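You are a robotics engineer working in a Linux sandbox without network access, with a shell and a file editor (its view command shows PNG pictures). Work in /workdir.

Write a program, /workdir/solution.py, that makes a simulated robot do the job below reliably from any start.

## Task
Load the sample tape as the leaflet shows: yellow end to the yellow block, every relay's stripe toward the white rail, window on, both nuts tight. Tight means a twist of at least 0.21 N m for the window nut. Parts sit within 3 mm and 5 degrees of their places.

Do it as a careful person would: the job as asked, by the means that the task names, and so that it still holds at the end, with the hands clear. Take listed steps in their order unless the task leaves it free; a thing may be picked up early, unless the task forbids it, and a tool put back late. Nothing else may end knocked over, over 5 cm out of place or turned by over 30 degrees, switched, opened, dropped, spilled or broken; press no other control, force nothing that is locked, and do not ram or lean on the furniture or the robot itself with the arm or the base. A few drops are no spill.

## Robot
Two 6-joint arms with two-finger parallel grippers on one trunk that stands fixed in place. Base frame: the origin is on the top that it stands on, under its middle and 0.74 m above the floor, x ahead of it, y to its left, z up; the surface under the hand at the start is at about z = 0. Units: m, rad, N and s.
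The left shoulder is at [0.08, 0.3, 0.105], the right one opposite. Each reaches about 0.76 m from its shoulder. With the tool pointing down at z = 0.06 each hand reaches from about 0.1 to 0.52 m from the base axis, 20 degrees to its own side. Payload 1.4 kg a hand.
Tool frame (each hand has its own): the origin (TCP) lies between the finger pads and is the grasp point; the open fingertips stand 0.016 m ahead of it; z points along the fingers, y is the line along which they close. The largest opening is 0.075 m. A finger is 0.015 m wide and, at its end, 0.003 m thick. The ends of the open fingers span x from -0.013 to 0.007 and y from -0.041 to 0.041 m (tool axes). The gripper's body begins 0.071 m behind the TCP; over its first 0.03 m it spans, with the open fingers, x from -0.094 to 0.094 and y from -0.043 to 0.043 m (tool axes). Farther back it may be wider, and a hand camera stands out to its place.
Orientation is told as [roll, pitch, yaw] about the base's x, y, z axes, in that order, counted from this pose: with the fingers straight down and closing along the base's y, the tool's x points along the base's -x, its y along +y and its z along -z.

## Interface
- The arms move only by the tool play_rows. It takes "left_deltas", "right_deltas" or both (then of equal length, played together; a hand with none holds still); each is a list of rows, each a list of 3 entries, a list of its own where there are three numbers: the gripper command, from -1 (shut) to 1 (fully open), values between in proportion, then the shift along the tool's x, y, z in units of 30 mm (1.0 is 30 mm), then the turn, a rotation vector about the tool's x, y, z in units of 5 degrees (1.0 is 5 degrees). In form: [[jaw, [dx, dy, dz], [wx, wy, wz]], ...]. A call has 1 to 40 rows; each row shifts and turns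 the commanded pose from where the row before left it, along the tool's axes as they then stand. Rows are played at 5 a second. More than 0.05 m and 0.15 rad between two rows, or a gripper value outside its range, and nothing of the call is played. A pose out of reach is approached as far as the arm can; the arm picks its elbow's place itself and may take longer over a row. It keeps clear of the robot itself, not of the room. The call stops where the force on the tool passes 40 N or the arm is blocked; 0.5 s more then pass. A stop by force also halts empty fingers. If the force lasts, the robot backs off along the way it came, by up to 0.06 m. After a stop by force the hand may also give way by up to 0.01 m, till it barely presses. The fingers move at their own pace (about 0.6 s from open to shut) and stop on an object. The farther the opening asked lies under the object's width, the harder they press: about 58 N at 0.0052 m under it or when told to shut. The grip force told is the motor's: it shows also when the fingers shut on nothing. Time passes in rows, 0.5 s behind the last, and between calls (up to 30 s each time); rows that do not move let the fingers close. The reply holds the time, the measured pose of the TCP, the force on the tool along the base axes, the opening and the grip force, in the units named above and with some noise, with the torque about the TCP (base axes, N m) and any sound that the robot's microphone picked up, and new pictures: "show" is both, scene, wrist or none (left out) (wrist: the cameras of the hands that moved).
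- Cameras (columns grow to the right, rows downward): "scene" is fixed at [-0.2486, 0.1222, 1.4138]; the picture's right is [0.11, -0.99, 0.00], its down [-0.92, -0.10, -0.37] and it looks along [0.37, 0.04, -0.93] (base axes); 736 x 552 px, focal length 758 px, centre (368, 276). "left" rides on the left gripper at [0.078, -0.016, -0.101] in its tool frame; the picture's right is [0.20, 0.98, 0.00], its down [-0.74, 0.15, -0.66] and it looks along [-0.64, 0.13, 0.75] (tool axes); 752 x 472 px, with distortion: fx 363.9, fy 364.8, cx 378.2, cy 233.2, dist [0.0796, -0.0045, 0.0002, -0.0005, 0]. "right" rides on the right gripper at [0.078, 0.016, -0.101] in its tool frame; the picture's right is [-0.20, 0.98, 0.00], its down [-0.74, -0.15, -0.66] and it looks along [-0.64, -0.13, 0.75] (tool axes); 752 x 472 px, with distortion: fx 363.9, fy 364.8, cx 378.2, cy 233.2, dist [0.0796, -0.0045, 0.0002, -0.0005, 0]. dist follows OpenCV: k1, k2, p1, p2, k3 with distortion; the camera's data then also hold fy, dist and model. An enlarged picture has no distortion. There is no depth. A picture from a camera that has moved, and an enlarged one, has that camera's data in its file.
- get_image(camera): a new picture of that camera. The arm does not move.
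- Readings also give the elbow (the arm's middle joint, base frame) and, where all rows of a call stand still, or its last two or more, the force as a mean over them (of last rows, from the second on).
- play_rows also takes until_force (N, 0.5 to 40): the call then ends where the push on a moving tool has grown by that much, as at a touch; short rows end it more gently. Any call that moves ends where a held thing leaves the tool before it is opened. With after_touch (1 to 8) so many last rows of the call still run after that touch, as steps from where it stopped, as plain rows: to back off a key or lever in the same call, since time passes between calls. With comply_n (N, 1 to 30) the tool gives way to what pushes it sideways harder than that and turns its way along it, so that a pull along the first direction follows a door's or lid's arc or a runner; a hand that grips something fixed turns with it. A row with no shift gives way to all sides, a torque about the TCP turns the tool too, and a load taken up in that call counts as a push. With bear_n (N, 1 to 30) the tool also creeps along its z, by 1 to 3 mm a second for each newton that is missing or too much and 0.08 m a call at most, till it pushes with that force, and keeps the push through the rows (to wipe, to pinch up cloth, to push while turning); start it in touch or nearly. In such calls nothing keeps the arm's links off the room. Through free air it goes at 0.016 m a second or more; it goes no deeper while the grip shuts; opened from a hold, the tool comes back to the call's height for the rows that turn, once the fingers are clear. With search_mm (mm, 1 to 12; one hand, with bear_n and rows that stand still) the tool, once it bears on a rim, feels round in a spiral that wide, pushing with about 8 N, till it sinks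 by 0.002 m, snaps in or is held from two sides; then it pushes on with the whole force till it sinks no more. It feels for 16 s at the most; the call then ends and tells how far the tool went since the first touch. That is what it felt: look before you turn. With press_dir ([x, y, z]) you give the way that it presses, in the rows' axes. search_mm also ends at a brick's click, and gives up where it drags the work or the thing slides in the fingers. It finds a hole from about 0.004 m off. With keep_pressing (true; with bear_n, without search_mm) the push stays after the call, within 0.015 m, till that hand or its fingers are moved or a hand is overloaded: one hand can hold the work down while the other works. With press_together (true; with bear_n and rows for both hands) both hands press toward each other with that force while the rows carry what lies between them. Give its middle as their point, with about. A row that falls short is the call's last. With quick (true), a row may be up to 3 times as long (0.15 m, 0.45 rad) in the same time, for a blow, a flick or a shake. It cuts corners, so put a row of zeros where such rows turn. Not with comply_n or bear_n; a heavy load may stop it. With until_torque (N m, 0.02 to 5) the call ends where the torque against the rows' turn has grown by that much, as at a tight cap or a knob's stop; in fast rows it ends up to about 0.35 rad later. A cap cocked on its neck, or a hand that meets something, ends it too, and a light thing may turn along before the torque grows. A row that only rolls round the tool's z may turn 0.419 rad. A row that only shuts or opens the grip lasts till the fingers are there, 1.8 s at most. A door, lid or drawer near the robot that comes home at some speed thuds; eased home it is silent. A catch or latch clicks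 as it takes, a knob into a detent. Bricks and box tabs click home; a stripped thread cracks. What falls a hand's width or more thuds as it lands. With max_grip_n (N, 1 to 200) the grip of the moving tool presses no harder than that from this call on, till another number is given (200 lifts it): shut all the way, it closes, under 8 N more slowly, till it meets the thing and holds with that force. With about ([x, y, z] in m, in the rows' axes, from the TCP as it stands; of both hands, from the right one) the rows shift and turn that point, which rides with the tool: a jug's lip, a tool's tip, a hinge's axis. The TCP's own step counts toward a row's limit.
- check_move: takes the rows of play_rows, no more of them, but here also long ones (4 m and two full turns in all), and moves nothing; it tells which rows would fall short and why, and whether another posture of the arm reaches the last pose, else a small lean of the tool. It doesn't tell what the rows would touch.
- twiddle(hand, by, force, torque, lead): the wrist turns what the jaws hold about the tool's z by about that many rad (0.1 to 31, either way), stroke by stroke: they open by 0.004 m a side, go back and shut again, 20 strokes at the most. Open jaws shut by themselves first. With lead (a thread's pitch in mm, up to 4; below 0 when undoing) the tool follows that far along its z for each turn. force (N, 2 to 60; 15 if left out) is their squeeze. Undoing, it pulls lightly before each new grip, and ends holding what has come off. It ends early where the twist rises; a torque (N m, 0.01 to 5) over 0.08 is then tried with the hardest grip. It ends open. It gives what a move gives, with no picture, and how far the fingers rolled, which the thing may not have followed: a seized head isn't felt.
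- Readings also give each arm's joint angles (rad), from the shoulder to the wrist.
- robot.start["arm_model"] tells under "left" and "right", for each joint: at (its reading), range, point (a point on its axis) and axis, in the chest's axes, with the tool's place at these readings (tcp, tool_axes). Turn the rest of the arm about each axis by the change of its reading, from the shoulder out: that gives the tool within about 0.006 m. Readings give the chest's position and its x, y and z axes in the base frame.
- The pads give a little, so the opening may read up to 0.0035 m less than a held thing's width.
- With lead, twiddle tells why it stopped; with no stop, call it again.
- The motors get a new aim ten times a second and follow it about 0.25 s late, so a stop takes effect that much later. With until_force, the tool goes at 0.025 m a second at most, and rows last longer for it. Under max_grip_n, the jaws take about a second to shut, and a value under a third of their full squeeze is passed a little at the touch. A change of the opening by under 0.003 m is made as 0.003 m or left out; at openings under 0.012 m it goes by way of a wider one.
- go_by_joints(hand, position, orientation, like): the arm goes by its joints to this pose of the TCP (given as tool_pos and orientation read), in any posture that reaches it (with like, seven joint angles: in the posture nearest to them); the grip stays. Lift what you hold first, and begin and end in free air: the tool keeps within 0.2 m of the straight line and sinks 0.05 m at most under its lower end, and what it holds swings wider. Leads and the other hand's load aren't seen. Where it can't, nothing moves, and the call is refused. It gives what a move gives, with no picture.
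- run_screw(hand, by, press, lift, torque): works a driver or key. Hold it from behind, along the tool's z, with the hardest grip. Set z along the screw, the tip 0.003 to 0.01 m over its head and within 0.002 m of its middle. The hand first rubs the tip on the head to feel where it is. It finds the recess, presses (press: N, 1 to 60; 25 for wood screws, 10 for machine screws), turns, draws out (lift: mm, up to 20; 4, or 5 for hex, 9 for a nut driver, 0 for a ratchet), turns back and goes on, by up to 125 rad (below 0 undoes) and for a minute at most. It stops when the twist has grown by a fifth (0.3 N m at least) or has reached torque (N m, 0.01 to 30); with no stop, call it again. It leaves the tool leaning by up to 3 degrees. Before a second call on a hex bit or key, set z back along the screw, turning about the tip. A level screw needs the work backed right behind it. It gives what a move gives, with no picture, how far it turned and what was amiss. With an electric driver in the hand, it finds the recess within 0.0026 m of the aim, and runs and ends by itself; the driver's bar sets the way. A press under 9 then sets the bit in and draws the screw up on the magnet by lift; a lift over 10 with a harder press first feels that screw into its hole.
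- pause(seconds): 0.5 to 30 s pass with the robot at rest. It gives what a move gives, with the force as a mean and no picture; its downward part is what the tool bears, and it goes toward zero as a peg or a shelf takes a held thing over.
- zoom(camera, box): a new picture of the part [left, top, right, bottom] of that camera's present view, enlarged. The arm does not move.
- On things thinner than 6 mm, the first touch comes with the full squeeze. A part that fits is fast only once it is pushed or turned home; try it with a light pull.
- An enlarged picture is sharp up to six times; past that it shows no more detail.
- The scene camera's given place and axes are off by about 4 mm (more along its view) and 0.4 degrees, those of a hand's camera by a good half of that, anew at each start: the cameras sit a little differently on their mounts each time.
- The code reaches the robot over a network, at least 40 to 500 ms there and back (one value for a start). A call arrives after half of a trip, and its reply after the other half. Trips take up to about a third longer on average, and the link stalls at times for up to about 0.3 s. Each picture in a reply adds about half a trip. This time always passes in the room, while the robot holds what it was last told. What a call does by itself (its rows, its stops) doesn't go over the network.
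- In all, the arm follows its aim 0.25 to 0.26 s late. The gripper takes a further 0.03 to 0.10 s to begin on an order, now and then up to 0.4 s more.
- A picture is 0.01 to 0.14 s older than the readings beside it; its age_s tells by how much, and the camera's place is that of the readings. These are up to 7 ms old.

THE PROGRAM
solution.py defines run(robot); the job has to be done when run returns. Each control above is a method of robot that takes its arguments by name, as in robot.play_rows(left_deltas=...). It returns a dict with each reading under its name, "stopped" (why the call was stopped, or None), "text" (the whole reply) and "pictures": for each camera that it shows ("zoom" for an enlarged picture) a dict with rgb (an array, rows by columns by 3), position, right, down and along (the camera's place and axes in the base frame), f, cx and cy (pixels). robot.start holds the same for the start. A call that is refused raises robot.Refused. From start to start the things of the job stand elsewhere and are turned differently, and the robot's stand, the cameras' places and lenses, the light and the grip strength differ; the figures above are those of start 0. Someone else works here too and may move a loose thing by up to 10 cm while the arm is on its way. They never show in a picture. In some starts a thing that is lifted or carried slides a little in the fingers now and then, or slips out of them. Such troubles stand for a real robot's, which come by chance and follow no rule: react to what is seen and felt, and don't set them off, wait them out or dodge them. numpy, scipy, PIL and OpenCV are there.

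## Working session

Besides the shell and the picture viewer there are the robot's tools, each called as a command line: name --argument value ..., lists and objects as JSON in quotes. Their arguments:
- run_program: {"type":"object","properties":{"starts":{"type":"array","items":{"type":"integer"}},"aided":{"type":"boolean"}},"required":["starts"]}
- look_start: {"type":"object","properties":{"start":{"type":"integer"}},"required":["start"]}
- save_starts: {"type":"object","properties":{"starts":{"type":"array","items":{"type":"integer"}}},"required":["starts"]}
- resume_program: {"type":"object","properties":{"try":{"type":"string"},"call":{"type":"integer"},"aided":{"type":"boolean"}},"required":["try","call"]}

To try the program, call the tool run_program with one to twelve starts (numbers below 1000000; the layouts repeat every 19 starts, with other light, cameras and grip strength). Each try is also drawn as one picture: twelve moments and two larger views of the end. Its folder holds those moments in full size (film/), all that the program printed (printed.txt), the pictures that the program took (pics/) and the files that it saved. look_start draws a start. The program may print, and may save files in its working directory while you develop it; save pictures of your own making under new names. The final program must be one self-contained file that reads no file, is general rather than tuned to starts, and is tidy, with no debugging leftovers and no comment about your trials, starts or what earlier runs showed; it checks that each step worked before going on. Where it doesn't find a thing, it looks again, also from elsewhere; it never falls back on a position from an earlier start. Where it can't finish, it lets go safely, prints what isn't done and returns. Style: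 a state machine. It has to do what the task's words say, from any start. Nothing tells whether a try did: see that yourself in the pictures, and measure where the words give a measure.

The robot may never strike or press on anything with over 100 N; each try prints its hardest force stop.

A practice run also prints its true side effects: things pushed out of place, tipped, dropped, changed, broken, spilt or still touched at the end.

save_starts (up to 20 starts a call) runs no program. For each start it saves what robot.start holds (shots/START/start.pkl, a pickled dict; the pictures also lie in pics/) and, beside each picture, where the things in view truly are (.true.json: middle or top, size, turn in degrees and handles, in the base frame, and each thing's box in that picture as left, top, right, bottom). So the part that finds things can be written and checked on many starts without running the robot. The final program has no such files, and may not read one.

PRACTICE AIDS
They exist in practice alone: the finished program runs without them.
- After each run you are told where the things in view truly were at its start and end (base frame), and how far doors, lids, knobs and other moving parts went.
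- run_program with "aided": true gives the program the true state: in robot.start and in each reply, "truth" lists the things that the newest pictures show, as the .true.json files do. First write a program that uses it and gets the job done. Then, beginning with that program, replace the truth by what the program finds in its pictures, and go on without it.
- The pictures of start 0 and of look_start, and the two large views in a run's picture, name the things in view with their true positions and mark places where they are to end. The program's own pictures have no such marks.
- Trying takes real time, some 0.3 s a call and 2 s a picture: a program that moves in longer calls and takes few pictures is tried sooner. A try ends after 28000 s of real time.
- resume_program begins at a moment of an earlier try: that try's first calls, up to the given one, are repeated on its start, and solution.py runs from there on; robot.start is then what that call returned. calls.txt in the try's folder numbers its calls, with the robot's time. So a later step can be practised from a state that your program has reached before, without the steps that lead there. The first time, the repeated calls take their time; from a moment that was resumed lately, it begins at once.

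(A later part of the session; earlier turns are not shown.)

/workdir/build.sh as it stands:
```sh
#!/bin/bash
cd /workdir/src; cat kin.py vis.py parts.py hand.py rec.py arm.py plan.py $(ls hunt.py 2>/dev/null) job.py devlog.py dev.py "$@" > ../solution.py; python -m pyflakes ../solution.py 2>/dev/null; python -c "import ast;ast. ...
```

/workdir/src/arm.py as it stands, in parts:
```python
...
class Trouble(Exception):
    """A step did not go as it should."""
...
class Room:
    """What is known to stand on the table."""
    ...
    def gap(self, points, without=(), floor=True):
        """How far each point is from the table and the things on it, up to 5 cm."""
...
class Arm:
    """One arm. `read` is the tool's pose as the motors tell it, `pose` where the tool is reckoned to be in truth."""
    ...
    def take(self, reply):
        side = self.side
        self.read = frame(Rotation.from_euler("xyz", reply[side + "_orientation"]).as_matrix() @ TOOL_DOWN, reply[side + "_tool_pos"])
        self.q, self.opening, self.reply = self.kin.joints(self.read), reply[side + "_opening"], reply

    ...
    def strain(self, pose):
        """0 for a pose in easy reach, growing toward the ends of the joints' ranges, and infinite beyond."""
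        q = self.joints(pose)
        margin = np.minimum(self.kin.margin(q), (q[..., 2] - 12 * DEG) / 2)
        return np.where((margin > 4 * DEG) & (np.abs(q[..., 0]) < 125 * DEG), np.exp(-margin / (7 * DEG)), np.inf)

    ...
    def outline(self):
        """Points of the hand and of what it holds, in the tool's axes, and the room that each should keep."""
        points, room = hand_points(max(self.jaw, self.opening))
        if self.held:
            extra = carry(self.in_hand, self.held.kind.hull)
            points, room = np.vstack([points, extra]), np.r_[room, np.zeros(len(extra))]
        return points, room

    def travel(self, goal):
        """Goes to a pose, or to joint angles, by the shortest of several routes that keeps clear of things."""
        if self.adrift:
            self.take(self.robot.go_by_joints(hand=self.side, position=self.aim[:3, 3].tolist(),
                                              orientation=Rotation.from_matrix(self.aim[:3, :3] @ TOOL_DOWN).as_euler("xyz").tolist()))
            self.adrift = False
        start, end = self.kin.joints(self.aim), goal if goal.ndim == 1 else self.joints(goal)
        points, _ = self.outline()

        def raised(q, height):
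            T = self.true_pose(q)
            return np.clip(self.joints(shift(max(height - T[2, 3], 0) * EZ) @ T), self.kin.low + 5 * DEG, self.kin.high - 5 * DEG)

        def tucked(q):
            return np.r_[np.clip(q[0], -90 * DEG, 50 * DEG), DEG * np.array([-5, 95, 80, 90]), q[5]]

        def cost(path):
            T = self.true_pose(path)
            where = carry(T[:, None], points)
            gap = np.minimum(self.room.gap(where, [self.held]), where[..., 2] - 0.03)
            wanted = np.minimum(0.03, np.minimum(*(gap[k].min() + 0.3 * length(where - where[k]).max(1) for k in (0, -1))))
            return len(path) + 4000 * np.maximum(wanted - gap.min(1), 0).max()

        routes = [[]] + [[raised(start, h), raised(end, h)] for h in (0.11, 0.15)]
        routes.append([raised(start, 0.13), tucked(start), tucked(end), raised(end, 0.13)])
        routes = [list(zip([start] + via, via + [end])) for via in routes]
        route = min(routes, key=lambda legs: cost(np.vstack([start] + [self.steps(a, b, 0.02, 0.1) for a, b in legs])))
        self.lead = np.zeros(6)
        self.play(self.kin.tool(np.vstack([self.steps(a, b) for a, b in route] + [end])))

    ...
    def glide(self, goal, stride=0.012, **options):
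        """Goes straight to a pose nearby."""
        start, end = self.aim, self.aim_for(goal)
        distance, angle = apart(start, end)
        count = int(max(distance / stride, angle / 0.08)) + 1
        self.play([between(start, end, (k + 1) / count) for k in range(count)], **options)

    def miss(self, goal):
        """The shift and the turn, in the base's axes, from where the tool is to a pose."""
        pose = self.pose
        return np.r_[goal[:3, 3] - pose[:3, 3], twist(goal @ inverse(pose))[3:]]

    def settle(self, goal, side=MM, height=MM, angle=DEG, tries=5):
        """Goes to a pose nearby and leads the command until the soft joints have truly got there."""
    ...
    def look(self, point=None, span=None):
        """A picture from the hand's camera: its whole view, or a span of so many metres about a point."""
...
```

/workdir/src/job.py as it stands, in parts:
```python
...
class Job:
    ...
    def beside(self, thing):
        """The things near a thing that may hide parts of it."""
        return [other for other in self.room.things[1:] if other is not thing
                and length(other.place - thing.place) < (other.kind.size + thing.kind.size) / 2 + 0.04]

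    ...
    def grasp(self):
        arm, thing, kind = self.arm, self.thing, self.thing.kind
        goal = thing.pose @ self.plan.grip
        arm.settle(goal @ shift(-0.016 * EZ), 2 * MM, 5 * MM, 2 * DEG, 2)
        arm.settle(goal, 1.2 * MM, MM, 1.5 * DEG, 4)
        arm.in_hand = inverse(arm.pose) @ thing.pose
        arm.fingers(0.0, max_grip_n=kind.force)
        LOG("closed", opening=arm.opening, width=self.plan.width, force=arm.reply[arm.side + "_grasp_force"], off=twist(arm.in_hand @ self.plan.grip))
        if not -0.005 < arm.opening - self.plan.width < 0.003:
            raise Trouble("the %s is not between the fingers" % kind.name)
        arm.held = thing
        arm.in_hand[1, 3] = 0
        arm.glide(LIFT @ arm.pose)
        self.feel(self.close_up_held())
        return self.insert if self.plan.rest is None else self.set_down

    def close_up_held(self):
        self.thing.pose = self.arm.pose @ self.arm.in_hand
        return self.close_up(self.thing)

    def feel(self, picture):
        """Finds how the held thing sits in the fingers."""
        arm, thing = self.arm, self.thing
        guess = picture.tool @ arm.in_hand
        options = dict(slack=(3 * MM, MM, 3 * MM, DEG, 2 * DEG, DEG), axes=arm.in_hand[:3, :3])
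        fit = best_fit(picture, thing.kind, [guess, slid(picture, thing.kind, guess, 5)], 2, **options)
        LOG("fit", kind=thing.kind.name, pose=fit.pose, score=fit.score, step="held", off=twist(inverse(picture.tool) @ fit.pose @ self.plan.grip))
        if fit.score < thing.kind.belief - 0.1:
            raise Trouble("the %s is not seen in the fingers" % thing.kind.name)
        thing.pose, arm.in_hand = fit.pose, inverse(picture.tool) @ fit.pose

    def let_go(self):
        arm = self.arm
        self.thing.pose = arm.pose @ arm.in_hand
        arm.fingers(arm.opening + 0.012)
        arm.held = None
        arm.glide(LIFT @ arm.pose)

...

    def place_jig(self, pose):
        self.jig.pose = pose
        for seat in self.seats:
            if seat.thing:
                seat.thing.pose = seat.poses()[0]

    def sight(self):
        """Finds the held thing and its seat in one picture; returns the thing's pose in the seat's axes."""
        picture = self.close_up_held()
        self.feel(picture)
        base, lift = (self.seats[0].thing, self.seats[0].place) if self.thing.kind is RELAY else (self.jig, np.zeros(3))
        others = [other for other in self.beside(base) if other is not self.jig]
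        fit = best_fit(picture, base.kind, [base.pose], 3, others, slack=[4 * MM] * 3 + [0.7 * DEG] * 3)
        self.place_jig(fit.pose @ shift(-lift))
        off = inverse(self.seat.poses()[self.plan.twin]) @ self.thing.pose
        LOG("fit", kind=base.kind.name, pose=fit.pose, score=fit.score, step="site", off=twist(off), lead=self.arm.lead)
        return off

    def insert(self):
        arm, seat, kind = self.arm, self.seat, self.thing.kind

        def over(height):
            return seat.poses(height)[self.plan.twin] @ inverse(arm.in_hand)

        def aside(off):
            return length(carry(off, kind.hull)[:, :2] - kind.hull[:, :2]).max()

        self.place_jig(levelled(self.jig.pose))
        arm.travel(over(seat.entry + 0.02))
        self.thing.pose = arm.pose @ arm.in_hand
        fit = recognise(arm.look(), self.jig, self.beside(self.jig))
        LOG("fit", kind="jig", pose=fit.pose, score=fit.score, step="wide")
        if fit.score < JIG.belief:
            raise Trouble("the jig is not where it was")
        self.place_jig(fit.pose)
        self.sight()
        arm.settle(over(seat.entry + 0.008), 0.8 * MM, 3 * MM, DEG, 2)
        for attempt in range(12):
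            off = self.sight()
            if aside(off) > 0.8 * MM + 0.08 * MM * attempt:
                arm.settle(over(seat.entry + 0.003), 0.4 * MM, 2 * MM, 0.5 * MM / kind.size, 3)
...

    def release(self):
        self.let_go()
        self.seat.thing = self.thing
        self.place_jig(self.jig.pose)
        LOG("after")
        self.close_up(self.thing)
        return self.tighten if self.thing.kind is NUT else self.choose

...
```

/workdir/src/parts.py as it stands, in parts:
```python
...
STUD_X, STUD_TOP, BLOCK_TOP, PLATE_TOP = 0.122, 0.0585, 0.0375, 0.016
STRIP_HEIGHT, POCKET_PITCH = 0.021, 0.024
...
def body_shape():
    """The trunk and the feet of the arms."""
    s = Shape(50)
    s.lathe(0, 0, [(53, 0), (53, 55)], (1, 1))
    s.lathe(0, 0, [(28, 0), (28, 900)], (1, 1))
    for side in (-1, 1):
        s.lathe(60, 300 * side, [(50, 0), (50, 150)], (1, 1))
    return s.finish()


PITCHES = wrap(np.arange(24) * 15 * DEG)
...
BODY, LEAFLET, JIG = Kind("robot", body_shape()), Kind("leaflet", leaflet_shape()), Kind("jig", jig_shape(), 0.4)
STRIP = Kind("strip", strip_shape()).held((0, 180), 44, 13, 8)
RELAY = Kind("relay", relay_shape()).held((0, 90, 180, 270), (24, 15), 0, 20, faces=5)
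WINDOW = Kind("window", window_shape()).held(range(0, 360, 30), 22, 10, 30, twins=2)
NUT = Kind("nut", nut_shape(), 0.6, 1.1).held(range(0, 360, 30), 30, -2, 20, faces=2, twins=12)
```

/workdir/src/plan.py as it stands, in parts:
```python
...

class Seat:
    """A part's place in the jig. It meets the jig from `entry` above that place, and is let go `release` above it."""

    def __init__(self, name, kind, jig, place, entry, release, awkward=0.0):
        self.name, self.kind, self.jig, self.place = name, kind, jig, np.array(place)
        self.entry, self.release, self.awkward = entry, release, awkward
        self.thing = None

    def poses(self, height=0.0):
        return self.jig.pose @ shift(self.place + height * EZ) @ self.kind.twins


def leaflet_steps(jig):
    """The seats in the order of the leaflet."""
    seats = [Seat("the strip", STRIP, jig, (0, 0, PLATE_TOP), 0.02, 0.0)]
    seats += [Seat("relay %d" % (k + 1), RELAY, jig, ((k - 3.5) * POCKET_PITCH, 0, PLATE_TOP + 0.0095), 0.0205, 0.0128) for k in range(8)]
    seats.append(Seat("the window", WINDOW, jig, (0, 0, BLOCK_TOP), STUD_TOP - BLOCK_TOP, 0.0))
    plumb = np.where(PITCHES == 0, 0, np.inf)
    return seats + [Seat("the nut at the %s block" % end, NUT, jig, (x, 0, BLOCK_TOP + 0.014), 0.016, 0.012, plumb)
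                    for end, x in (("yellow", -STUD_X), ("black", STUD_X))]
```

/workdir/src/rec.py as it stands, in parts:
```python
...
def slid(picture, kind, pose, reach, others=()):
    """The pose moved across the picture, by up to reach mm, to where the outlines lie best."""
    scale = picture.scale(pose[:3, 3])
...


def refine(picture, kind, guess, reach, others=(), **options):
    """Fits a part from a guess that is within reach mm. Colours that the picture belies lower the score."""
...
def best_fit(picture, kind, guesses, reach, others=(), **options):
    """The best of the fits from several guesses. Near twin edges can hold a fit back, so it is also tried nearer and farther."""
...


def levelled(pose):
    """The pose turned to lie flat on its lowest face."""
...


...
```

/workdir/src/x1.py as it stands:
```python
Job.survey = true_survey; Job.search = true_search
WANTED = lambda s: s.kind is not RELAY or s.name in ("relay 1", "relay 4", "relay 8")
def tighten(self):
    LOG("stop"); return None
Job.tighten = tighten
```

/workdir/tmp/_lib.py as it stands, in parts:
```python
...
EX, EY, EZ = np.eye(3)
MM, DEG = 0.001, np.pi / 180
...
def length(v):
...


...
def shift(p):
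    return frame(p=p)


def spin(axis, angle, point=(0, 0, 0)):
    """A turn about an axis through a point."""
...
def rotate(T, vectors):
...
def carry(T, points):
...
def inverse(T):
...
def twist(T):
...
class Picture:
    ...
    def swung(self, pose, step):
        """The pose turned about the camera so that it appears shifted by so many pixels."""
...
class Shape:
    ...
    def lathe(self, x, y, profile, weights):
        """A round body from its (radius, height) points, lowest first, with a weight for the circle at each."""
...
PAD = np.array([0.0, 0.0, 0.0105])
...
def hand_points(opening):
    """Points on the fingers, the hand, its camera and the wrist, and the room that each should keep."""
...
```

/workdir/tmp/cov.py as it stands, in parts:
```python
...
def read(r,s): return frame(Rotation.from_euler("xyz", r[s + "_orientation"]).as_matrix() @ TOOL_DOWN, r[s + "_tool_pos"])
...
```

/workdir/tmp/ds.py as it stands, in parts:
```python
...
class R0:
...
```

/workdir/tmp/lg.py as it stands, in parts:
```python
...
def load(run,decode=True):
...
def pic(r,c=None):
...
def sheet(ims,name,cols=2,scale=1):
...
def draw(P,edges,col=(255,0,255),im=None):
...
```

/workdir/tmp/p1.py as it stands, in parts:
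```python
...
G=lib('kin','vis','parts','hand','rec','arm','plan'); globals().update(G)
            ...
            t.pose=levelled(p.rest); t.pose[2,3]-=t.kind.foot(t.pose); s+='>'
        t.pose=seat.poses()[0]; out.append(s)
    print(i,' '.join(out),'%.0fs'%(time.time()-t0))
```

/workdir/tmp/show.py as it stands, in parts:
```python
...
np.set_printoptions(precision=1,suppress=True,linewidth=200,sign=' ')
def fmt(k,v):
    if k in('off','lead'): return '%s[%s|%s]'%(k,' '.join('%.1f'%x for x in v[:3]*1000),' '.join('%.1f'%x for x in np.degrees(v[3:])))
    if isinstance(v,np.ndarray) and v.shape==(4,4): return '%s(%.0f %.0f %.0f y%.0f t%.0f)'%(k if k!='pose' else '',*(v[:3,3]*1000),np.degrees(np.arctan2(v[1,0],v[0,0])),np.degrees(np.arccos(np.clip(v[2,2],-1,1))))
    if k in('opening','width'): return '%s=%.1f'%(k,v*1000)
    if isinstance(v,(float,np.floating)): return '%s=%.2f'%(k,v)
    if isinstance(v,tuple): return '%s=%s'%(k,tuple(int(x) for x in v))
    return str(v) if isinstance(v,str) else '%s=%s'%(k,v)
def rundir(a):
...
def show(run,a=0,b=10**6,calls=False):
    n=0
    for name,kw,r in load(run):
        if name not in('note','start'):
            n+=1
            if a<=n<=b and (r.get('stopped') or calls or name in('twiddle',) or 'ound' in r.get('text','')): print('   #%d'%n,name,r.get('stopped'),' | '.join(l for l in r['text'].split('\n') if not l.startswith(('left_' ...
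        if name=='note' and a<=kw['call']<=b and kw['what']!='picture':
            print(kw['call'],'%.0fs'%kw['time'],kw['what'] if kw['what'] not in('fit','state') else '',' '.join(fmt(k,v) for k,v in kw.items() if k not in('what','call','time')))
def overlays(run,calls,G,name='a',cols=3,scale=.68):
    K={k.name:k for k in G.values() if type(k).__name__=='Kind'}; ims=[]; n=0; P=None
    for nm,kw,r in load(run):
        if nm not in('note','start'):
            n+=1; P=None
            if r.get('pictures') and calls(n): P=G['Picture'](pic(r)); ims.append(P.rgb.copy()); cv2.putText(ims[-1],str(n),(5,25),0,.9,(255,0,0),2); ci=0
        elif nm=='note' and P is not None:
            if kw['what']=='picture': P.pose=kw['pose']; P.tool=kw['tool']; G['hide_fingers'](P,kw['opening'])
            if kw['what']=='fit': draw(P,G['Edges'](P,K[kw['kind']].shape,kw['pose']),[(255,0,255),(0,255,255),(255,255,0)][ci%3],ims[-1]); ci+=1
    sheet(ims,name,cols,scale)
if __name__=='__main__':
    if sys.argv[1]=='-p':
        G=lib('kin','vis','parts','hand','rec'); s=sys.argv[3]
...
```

```bash
cd /workdir/tmp; for s in 0 10 12 2; do echo == $s; python show.py 12_$s 54 | grep -v ' held' | tail -12; done; python show.py 12_0 80 | tail -4; python show.py 12_10 80 | tail -4;python show.py 12_2 56 99 1; python - <<'E'
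from lg import *
ims=[]
for s in (0,10,12):
    L=[pic(r)['rgb'] for n,kw,r in load(f'/workdir/runs/012_start{s}') if n=='zoom']; ims+=L[-3:]
sheet(ims,'a',3,.68)
E
```

```text
== 0
57 126s  approach
57 126s plan left choice=(0, 1, 0) cost=0.15 rest=None
59 131s  strip (197 507 8 y-172 t3) score=0.87 approach
59 131s  grasp
66 139s closed opening=43.7 width=44.0 force=7.10 off[-1.3 1.3 -1.7|0.1 -0.0 0.4]
68 140s  insert
70 145s  jig (288 244 -5 y-90 t1) score=0.77 wide
71 145s  jig (288 244 -5 y-90 t1) score=0.77 site off[4.8 0.0 47.3|0.5 0.4 -0.1] lead[0.0 0.0 0.0|0.0 0.0 0.0]
75 148s  jig (288 245 -7 y-89 t1) score=0.54 site off[0.2 0.4 28.7|0.2 -0.0 -0.8] lead[-1.8 0.9 -2.7|0.0 0.0 0.0]
80 152s  jig (288 245 -7 y-89 t1) score=0.54 site off[-1.6 -1.3 20.9|-0.9 1.0 -0.2] lead[-2.9 1.3 -9.0|0.1 1.3 1.1]
85 155s  jig (288 245 -6 y-89 t1) score=0.59 site off[-1.0 -1.6 21.0|-0.5 0.4 -0.0] lead[1.0 -1.0 3.6|-0.5 -0.6 0.4]
90 159s trouble the strip is not seen in the fingers
== 10
56 140s plan right choice=(1, 1, 0) cost=0.19 rest=None
59 148s  strip (167 72 4 y170 t3) score=0.83 approach
59 148s  grasp
64 155s closed opening=43.6 width=44.0 force=10.80 off[0.0 -0.9 0.1|0.5 -0.1 -0.3]
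66 157s  insert
68 162s  jig (268 -133 -0 y-92 t2) score=0.59 wide
69 162s  jig (268 -132 -0 y-92 t2) score=0.59 site off[-2.1 1.9 43.7|-0.3 -2.0 -0.7] lead[0.0 0.0 0.0|0.0 0.0 0.0]
73 166s  jig (268 -133 -1 y-92 t2) score=0.57 site off[0.4 -1.0 27.2|-0.3 -0.1 0.2] lead[0.7 -0.1 0.0|0.9 -0.3 0.4]
78 171s  jig (268 -132 -1 y-92 t2) score=0.54 site off[-0.1 0.7 23.2|0.1 0.7 0.2] lead[-0.8 -0.6 0.0|-0.2 0.2 0.1]
83 175s  jig (268 -133 -1 y-92 t1) score=0.61 site off[-0.1 -0.6 22.0|0.0 0.1 0.2] lead[1.5 0.5 0.0|-0.1 -0.5 -0.1]
88 179s  jig (268 -133 -1 y-92 t1) score=0.61 site off[0.5 -0.0 21.6|0.0 0.1 -0.0] lead[2.7 0.1 0.0|-0.1 -0.4 -0.4]
90 182s trouble the strip is not seen in the fingers
== 12
57 136s  grasp
61 142s closed opening=43.7 width=44.0 force=6.80 off[1.0 -0.5 -0.3|0.2 0.6 0.4]
63 143s  insert
65 147s  jig (323 146 -4 y-90 t0) score=0.76 wide
66 147s  jig (323 146 -4 y-90 t0) score=0.76 site off[-0.9 4.1 47.1|0.2 -0.1 -0.0] lead[0.0 0.0 0.0|0.0 0.0 0.0]
69 150s  jig (323 146 -1 y-90 t0) score=0.54 site off[-0.2 -0.6 24.7|-0.3 -0.2 -0.3] lead[-2.3 -0.8 0.0|0.0 0.0 0.0]
74 153s  jig (324 148 1 y-91 t0) score=0.64 site off[2.1 -1.3 20.5|0.2 -0.3 0.6] lead[-1.3 0.5 0.0|0.4 -0.2 0.4]
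78 156s  jig (324 150 1 y-91 t0) score=0.65 site off[1.9 -0.4 23.6|0.1 -0.1 -0.2] lead[1.4 -0.3 2.1|0.5 -0.2 -0.3]
83 160s  jig (325 150 1 y-91 t0) score=0.67 site off[0.9 0.4 23.7|0.1 -0.2 -0.2] lead[-0.1 3.0 2.1|0.6 -0.0 0.2]
88 163s  jig (324 150 1 y-91 t0) score=0.70 site off[-0.9 0.4 23.9|0.0 -0.3 0.0] lead[-0.9 1.6 2.1|0.8 -0.1 0.4]
93 167s  jig (323 148 1 y-91 t1) score=0.69 site off[-3.2 0.0 23.4|-0.0 0.3 0.4] lead[-0.2 -2.0 2.1|0.2 0.0 -0.0]
97 169s  jig (324 148 1 y-91 t1) score=0.70 site off[0.5 -0.2 23.5|0.0 0.0 0.0] lead[0.6 -2.9 2.1|-0.1 -0.0 -0.1]
== 2
56 145s  strip (163 416 1 y-81 t1) score=0.86 inspect
56 145s  approach
56 145s plan left choice=(0, 0, 1) cost=0.51 rest=None
57 151s trouble the left arm stopped: out of reach
85 155s  strip (287 246 31 y-89 t1) score=0.43 held off[-2.8 -0.0 -3.2|-0.9 -2.0 0.6]
85 155s  jig (288 245 -6 y-89 t1) score=0.59 site off[-1.0 -1.6 21.0|-0.5 0.4 -0.0] lead[1.0 -1.0 3.6|-0.5 -0.6 0.4]
90 159s  strip (290 246 31 y-89 t0) score=0.33 held off[-3.2 -0.1 -1.7|-0.9 -2.8 0.5]
90 159s trouble the strip is not seen in the fingers
88 179s  strip (268 -134 37 y-92 t1) score=0.82 held off[0.3 0.0 -3.8|0.3 0.0 0.0]
88 179s  jig (268 -133 -1 y-92 t1) score=0.61 site off[0.5 -0.0 21.6|0.0 0.1 -0.0] lead[2.7 0.1 0.0|-0.1 -0.4 -0.4]
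90 182s  strip (269 -131 25 y-93 t3) score=0.38 held off[-2.3 -0.2 -6.8|0.9 -1.5 0.2]
90 182s trouble the strip is not seen in the fingers
   #56 zoom None 1.11 times; it has an f, cx and cy of its own
56 145s  strip (163 416 1 y-81 t1) score=0.86 inspect
56 145s  approach
56 145s plan left choice=(0, 0, 1) cost=0.51 rest=None
   #57 play_rows None left hand out of reach, approached as far as the arm can: row 21 (row 21: the arm would meet the robot's body; short by 0.018 m and 0.017 rad) | left joints allow a turn about the tool's z of: [0.0, -1.571]
57 151s trouble the left arm stopped: out of reach
```

View /workdir/tmp/a.png

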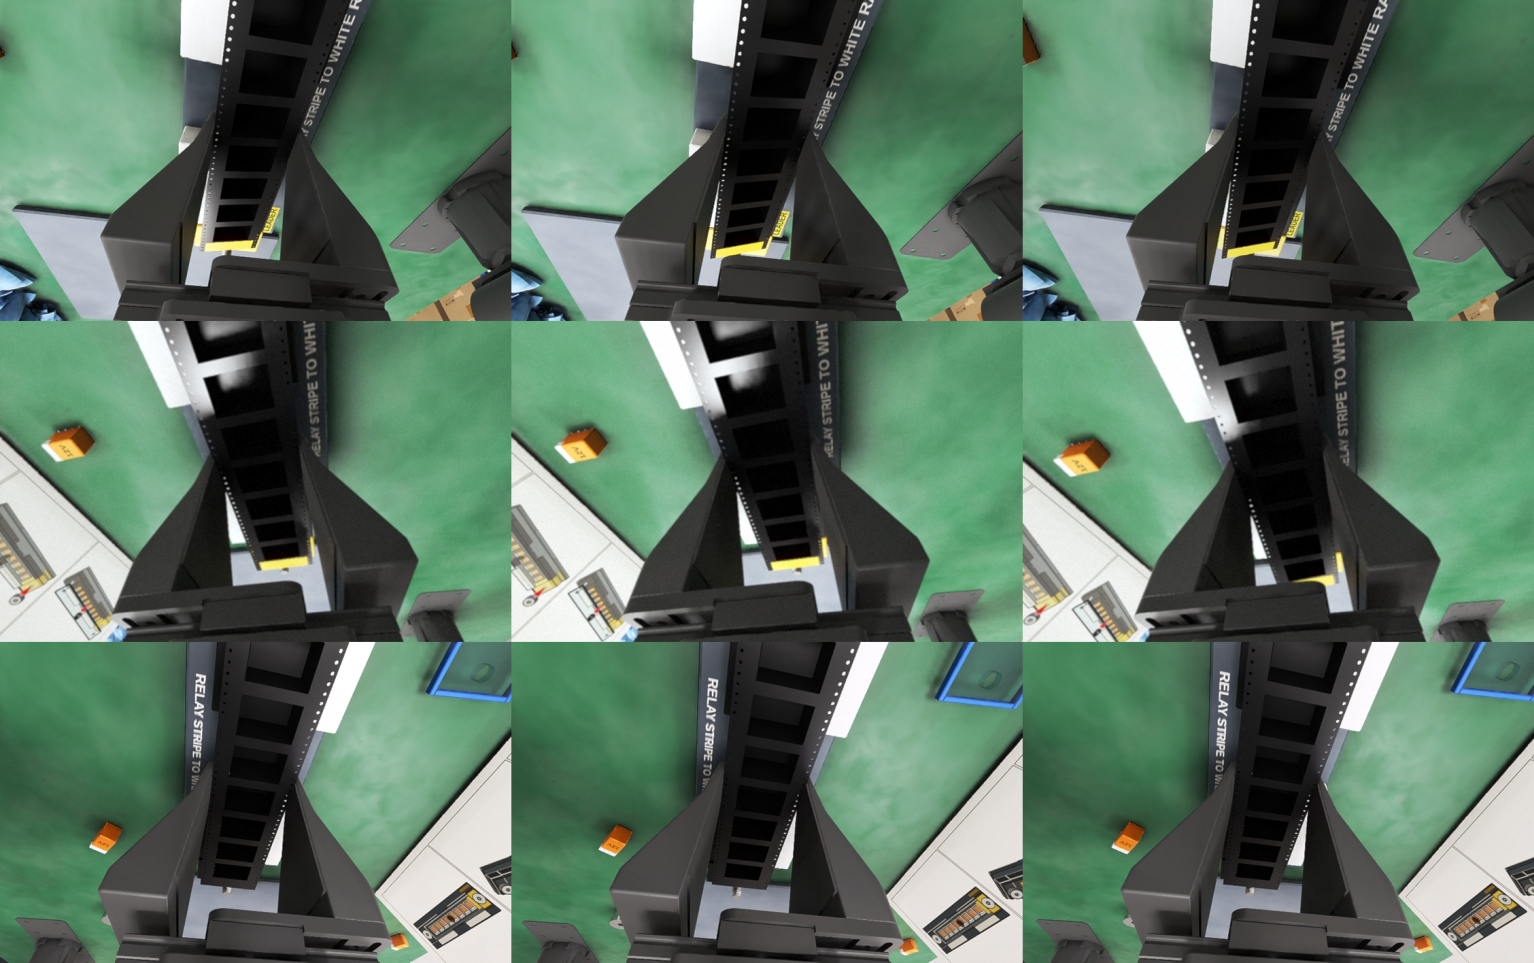

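```bash
cd /workdir/tmp; python - <<'E'
s=open('show.py').read()
s=s.replace("""            if kw['what']=='fit': draw(P,G['Edges'](P,K[kw['kind']].shape,kw['pose']),[(255,0,255),(0,255,255),(255,255,0)][ci%3],ims[-1]); ci+=1""",
"""            if kw['what']=='fit':
                oth=[type('T',(),dict(shape=K[k].shape,pose=p)) for k,p in kw.get('others',[])] or ([last] if ci and 'others' not in kw else [])
                draw(P,G['Edges'](P,K[kw['kind']].shape,kw['pose'],oth),[(255,0,255),(0,255,255),(255,255,0)][ci%3],ims[-1]); ci+=1
                last=type('T',(),dict(shape=K[kw['kind']].shape,pose=kw['pose']))""")
s=s.replace("ims.append(P.rgb.copy());","ims.append((255*(P.rgb/255.)**GAMMA).astype(np.uint8));").replace("def fmt(","GAMMA=.7\ndef fmt(")
s=s.replace("if k not in('what','call','time')","if k not in('what','call','time','others')")
open('show.py','w').write(s)
E
python show.py -p 12_0 71,75 2 1; cp a.png b.png; python show.py -p 12_10 69,88 2 1; cp a.png c.png; python show.py -p 12_12 66,88 2 1; python -c "
import cv2,numpy as np
cv2.imwrite('a.png',np.vstack([cv2.imread(n+'.png') for n in 'bca']))"
```

```text
(no output)
```

View /workdir/tmp/a.png

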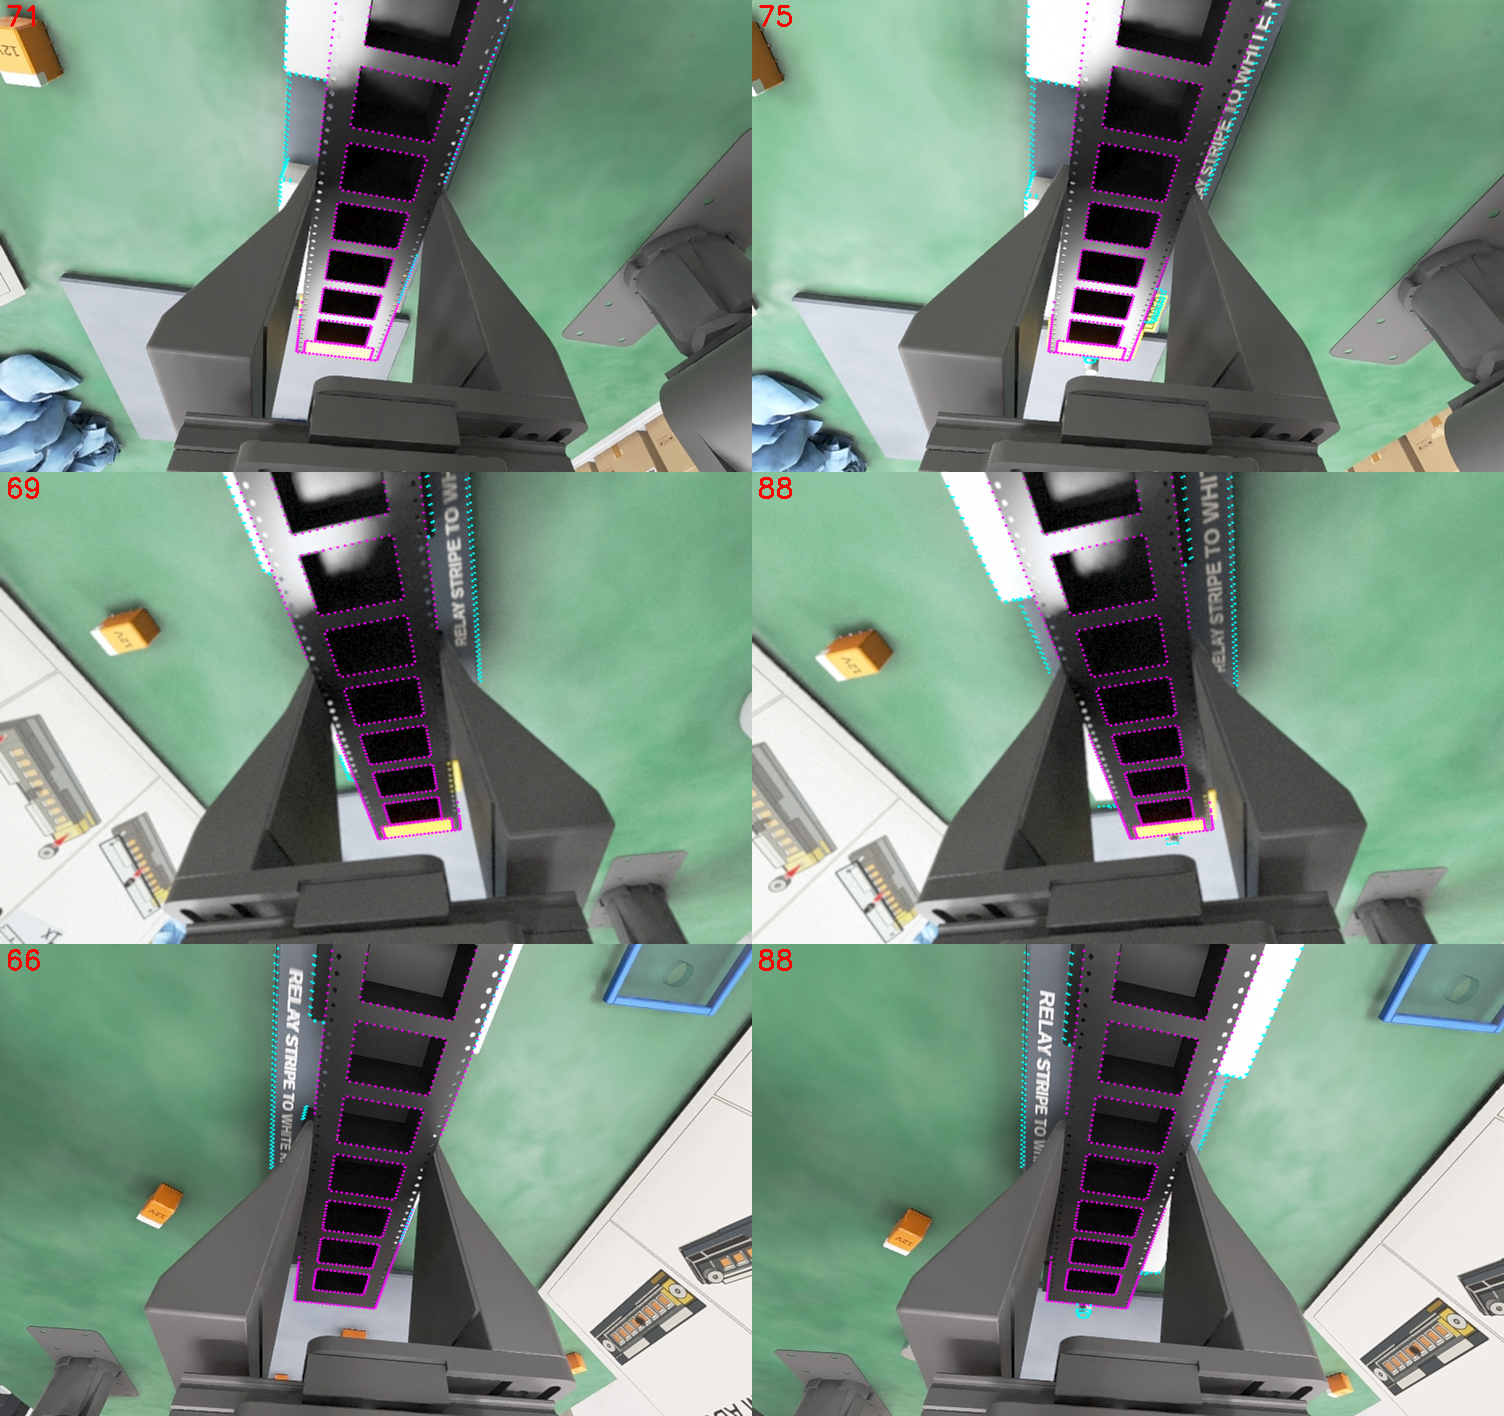

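```bash
cd /workdir; python - <<'E'
s=open('src/job.py').read()
a=s.index('    def feel('); b=s.index('    def let_go')
s=s[:a]+'''    def feel(self, picture):
        """Finds how the held thing sits in the fingers, where it may have slid or swung."""
        arm, thing = self.arm, self.thing
        options = dict(slack=(3 * MM, MM, 3 * MM, DEG, 3 * DEG, DEG), axes=arm.in_hand[:3, :3])
        guesses = picture.tool @ spin(EY, DEG * np.array([0, -5, 5, -11, 11, -18, 18]), PAD) @ arm.in_hand
        fit = best_fit(picture, thing.kind, guesses[:1], 2, **options)
        if fit.score < 0.7:
            fit = best_fit(picture, thing.kind, [fit.pose] + [slid(picture, thing.kind, guess, 7) for guess in guesses], 3, **options)
        LOG("fit", kind=thing.kind.name, pose=fit.pose, score=fit.score, step="held", off=twist(inverse(picture.tool) @ fit.pose @ self.plan.grip))
        if fit.score < thing.kind.belief - 0.1:
            raise Trouble("the %s is not seen in the fingers" % thing.kind.name)
        thing.pose, arm.in_hand = fit.pose, inverse(picture.tool) @ fit.pose

'''+s[b:]
a=s.index('    def place_jig('); b=s.index('    def release')
s=s[:a]+'''    def place_jig(self, pose):
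        """Moves the jig, and what is seated in it, to where it was seen."""
        for seat in self.seats:
            if seat.thing:
                seat.thing.pose = pose @ inverse(self.jig.pose) @ seat.thing.pose
        self.jig.pose = pose

    def over(self, height):
        """The tool's pose that has the held thing so high over its seat."""
        return self.seat.poses(height)[self.plan.twin] @ inverse(self.arm.in_hand)

    def find_strip(self, picture, play):
        """Finds where the strip lies within the play that the jig gives it."""
        strip = self.seats[0].thing
        fit = refine(picture, STRIP, strip.pose, 2 * play / MM, [self.thing], slack=(play, play, 0.1 * MM, 0.05 * DEG, 0.05 * DEG, play / 0.15))
        LOG("fit", kind="strip", pose=fit.pose, score=fit.score, step="pockets", off=twist(inverse(self.jig.pose) @ fit.pose))
        if fit.score > 0.3:
            strip.pose = fit.pose

    def bring(self):
        """Carries the thing to the jig, and looks at that from beside the seat, where the thing does not hide it."""
        arm, jig = self.arm, self.jig
        above, across = self.over(self.seat.entry + 0.015), jig.pose[:3, 1]
        across = across * np.sign(across @ rotate(above, arm.mount[:3, 3]))
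        views = shift(np.outer((-0.05, 0.07, -0.03, 0), across)) @ above
        arm.travel(views[np.argmin(arm.hindrance(views) + np.arange(4))])
        self.feel(self.close_up_held())
        picture, flat = arm.look(), levelled(jig.pose)
        guesses = [flat] + [slid(picture, JIG, flat @ spin(EZ, a * DEG), 11, self.beside(jig)) for a in (0, -2, 2)]
        fit = best_fit(picture, JIG, guesses, 4, self.beside(jig), slack=[5 * MM] * 3 + [0.3 * DEG, 0.3 * DEG, 2 * DEG])
        LOG("fit", kind="jig", pose=fit.pose, score=fit.score, step="wide", others=[(o.kind.name, o.pose) for o in self.beside(jig)])
        if fit.score < JIG.belief:
            raise Trouble("the jig is not where it was")
        self.place_jig(fit.pose)
        if self.thing.kind is RELAY:
            self.find_strip(picture, MM)
        return self.insert

    def sight(self, anchor):
        """Finds the held thing and its seat in one picture; returns how far points of the thing are from their places."""
        picture, kind = self.close_up_held(), self.thing.kind
        self.feel(picture)
        fit = refine(picture, JIG, anchor, 2, self.beside(self.jig), slack=(0.7 * MM, 0.7 * MM, 0.2 * MM, 0.06 * DEG, 0.06 * DEG, 0.2 * DEG))
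        LOG("fit", kind="jig", pose=fit.pose, score=fit.score, step="site", off=twist(inverse(anchor) @ fit.pose), others=[(o.kind.name, o.pose) for o in self.beside(self.jig)])
        self.place_jig(fit.pose)
        if kind is RELAY:
            self.find_strip(picture, 0.5 * MM)
        off = inverse(self.seat.poses()[self.plan.twin]) @ self.thing.pose
        LOG("miss", off=twist(off), lead=self.arm.lead)
        foot = kind.hull * [1, 1, 0] + kind.shape.low[2] * EZ
        return carry(off, foot) - foot

    def insert(self):
        arm, seat, anchor = self.arm, self.seat, self.jig.pose
        fine = dict(side=0.4 * MM, height=1.5 * MM, angle=0.6 * MM / seat.kind.size, tries=3)
        arm.settle(self.over(seat.entry + 0.009), 0.8 * MM, 3 * MM, DEG, 2)
        for attempt in range(10):
            off = self.sight(anchor)
            if length(off[:, :2]).max() > (0.7 + 0.1 * attempt) * MM or off[:, 2].min() > seat.entry + 0.006:
                arm.settle(self.over(seat.entry + 0.0035), **fine)
                continue
            arm.lower(self.over(seat.entry - 0.006))
            if self.sight(anchor)[:, 2].max() < seat.entry - 0.002:
                arm.lower(self.over(seat.release - 0.001))
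                self.sight(anchor)
                return self.release
            arm.glide(self.over(seat.entry + 0.015))
            arm.glide(self.over(seat.entry + 0.006))
        raise Trouble("%s does not go into its place" % seat.name)

'''+s[b:]
s=s.replace("return self.insert if self.plan.rest","return self.bring if self.plan.rest")
s=s.replace('''        self.seat.thing = self.thing
        self.place_jig(self.jig.pose)
''','''        self.seat.thing, self.thing.pose = self.thing, self.seat.poses()[0]
''')
open('src/job.py','w').write(s)

s=open('src/arm.py').read()
s=s.replace('''    def travel(self, goal):''','''    def hindrance(self, poses):
        """Zero for tool poses in reach and clear of things, else large."""
        points, keep = self.outline()
        clear = (self.room.gap(carry(poses[:, None], points), [self.held]) - keep).min(1) > 0.005
        return 100 * ~clear + 200 * np.isinf(self.strain(poses))

    def travel(self, goal):''')
s=s.replace('''    def miss(self, goal):''','''    def lower(self, goal):
        """Goes gently down, leading the command by as much as the joints' friction holds the tool back."""
        self.lead[2] = min(self.lead[2], -3 * MM)
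        self.glide(goal, 0.004)

    def miss(self, goal):''')
open('src/arm.py','w').write(s)

s=open('src/parts.py').read()
s=s.replace("s.lathe(60, 300 * side, [(50, 0), (50, 150)], (1, 1))","s.lathe(60, 300 * side, [(55, 0), (55, 380)], (1, 1))")
open('src/parts.py','w').write(s)

s=open('src/plan.py').read()
a=s.index('class Seat:')
s=s[:a]+'''class Seat:
    """A part's place in the jig or in the part of another seat. The part meets that from `entry` above its place,
    and is let go `release` above it."""

    def __init__(self, name, kind, base, place, entry, release, awkward=0.0):
        self.name, self.kind, self.base, self.place = name, kind, base, np.array(place)
        self.entry, self.release, self.awkward = entry, release, awkward
        self.thing = None

    @property
    def pose(self):
        return self.thing.pose

    def poses(self, height=0.0):
        return self.base.pose @ shift(self.place + height * EZ) @ self.kind.twins


def leaflet_steps(jig):
    """The seats in the order of the leaflet."""
    strip = Seat("the strip", STRIP, jig, (0, 0, PLATE_TOP), 0.02, 0.0)
    relays = [Seat("relay %d" % (k + 1), RELAY, strip, ((k - 3.5) * POCKET_PITCH, 0, 0.0095), 0.0205, 0.0128) for k in range(8)]
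    window = Seat("the window", WINDOW, jig, (0, 0, BLOCK_TOP), STUD_TOP - BLOCK_TOP, 0.0)
    plumb = np.where(PITCHES == 0, 0, np.inf)
    nuts = [Seat("the nut at the %s block" % end, NUT, jig, (x, 0, BLOCK_TOP + 0.014), 0.016, 0.012, plumb)
            for end, x in (("yellow", -STUD_X), ("black", STUD_X))]
    return [strip, *relays, window, *nuts]
'''
open('src/plan.py','w').write(s)
E
cd tmp; cat > a14.py <<'E'
from a11 import *
log=load(rundir('12_2')); st=log[0][2]
for c in st['pictures']: st['pictures'][c]=pic(st,c)
arm=Arm(R0(st),'left',Room()); r=[r for n,kw,r in log if n=='play_rows'][-1]; arm.take(r); print(arm.q/DEG, arm.read)
P,k=hand_points(.06); g=arm.room.gap(carry(arm.read,P),floor=False)-k; i=np.argsort(g)[:4]; print(g[i]*1000,P[i]*1000,carry(arm.read,P[i])); print(r['left_elbow'])
E
python a14.py; sed -i 's/        t.pose=seat.poses()\[0\]; out.append(s)/        t.pose=seat.poses()[0]; seat.thing=t; out.append(s)/' p1.py; python p1.py | grep -c '!!!'; cd ..; ./build.sh x1.py
```

```text
[ -8.98 -33.98 141.73  70.03 103.66 -88.35] [[-0.19  0.98  0.    0.18]
 [ 0.95  0.18  0.24  0.4 ]
 [ 0.23  0.05 -0.97  0.08]
 [ 0.    0.    0.    1.  ]]
[ 16.89  16.92  19.74  20.17] [[ -44.   -45.  -200. ]
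 [ -44.   -45.  -140. ]
 [ -84.   -55.   -58. ]
 [ -62.   -52.   -47.5]] [[ 0.14  0.3   0.26]
 [ 0.14  0.32  0.2 ]
 [ 0.14  0.3   0.12]
 [ 0.14  0.32  0.11]]
[-0.0662, 0.2802, 0.3241]
0
```

```bash
cd /workdir; sed -i 's/\[(55, 0), (55, 380)\], (1, 1))/[(50, 0), (50, 80), (82, 81), (82, 380)], (1, 0, 0, 1))/' src/parts.py; cd tmp; python p1.py | cut -c1-30 | paste - - - - ; python p1.py | grep -c '!!!'; cd ..; ./build.sh x1.py
```

```text
0 Sl0(0.1) Rl0(0.4) Rl-15(0.5)	1 Sl-15>r-15(0.2) Rl0(0.5) Rl0	2 Sl15(0.9) Rl0(0.4) Rr-90>l45	3 Sl-15>l0(0.1) Rl0(0.4) Rl-15
4 Sl0(0.2) Rl0(0.4) Rl0(0.4) R	5 Sl0(0.2) Rl0(0.4) Rl0(0.3) R	6 Sl0(0.2) Rl0(0.4) Rl0(0.3) R	7 Sl-15(0.2) Rl0(0.6) Rl15(0.4
8 Sl0(0.1) Rl-15(0.5) Rl-15>l0	9 Sl15(0.6) Rl0(0.4) Rl0(0.4) 	10 Sr0(0.2) Rr-15(0.4) Rr-15(0	11 Sl0(0.2) Rl30>l0(0.4) Rl0(0
12 Sl0(0.1) Rl0(0.4) Rl-15(0.5	13 Sl15(0.4) Rl0(0.5) Rl0(0.4)	14 Sl0(0.1) Rl0(0.5) Rl-15(0.4	15 Sl0(0.5) Rl0(0.8) Rl45>l0(0
16 Sl15(1.1) Rr45>l0(0.4) Rr-1	17 Sl0(0.1) Rl0(0.4) Rl15(0.8)	18 Sl0(0.1) Rl0(0.4) Rl0(0.3) 	
0
```

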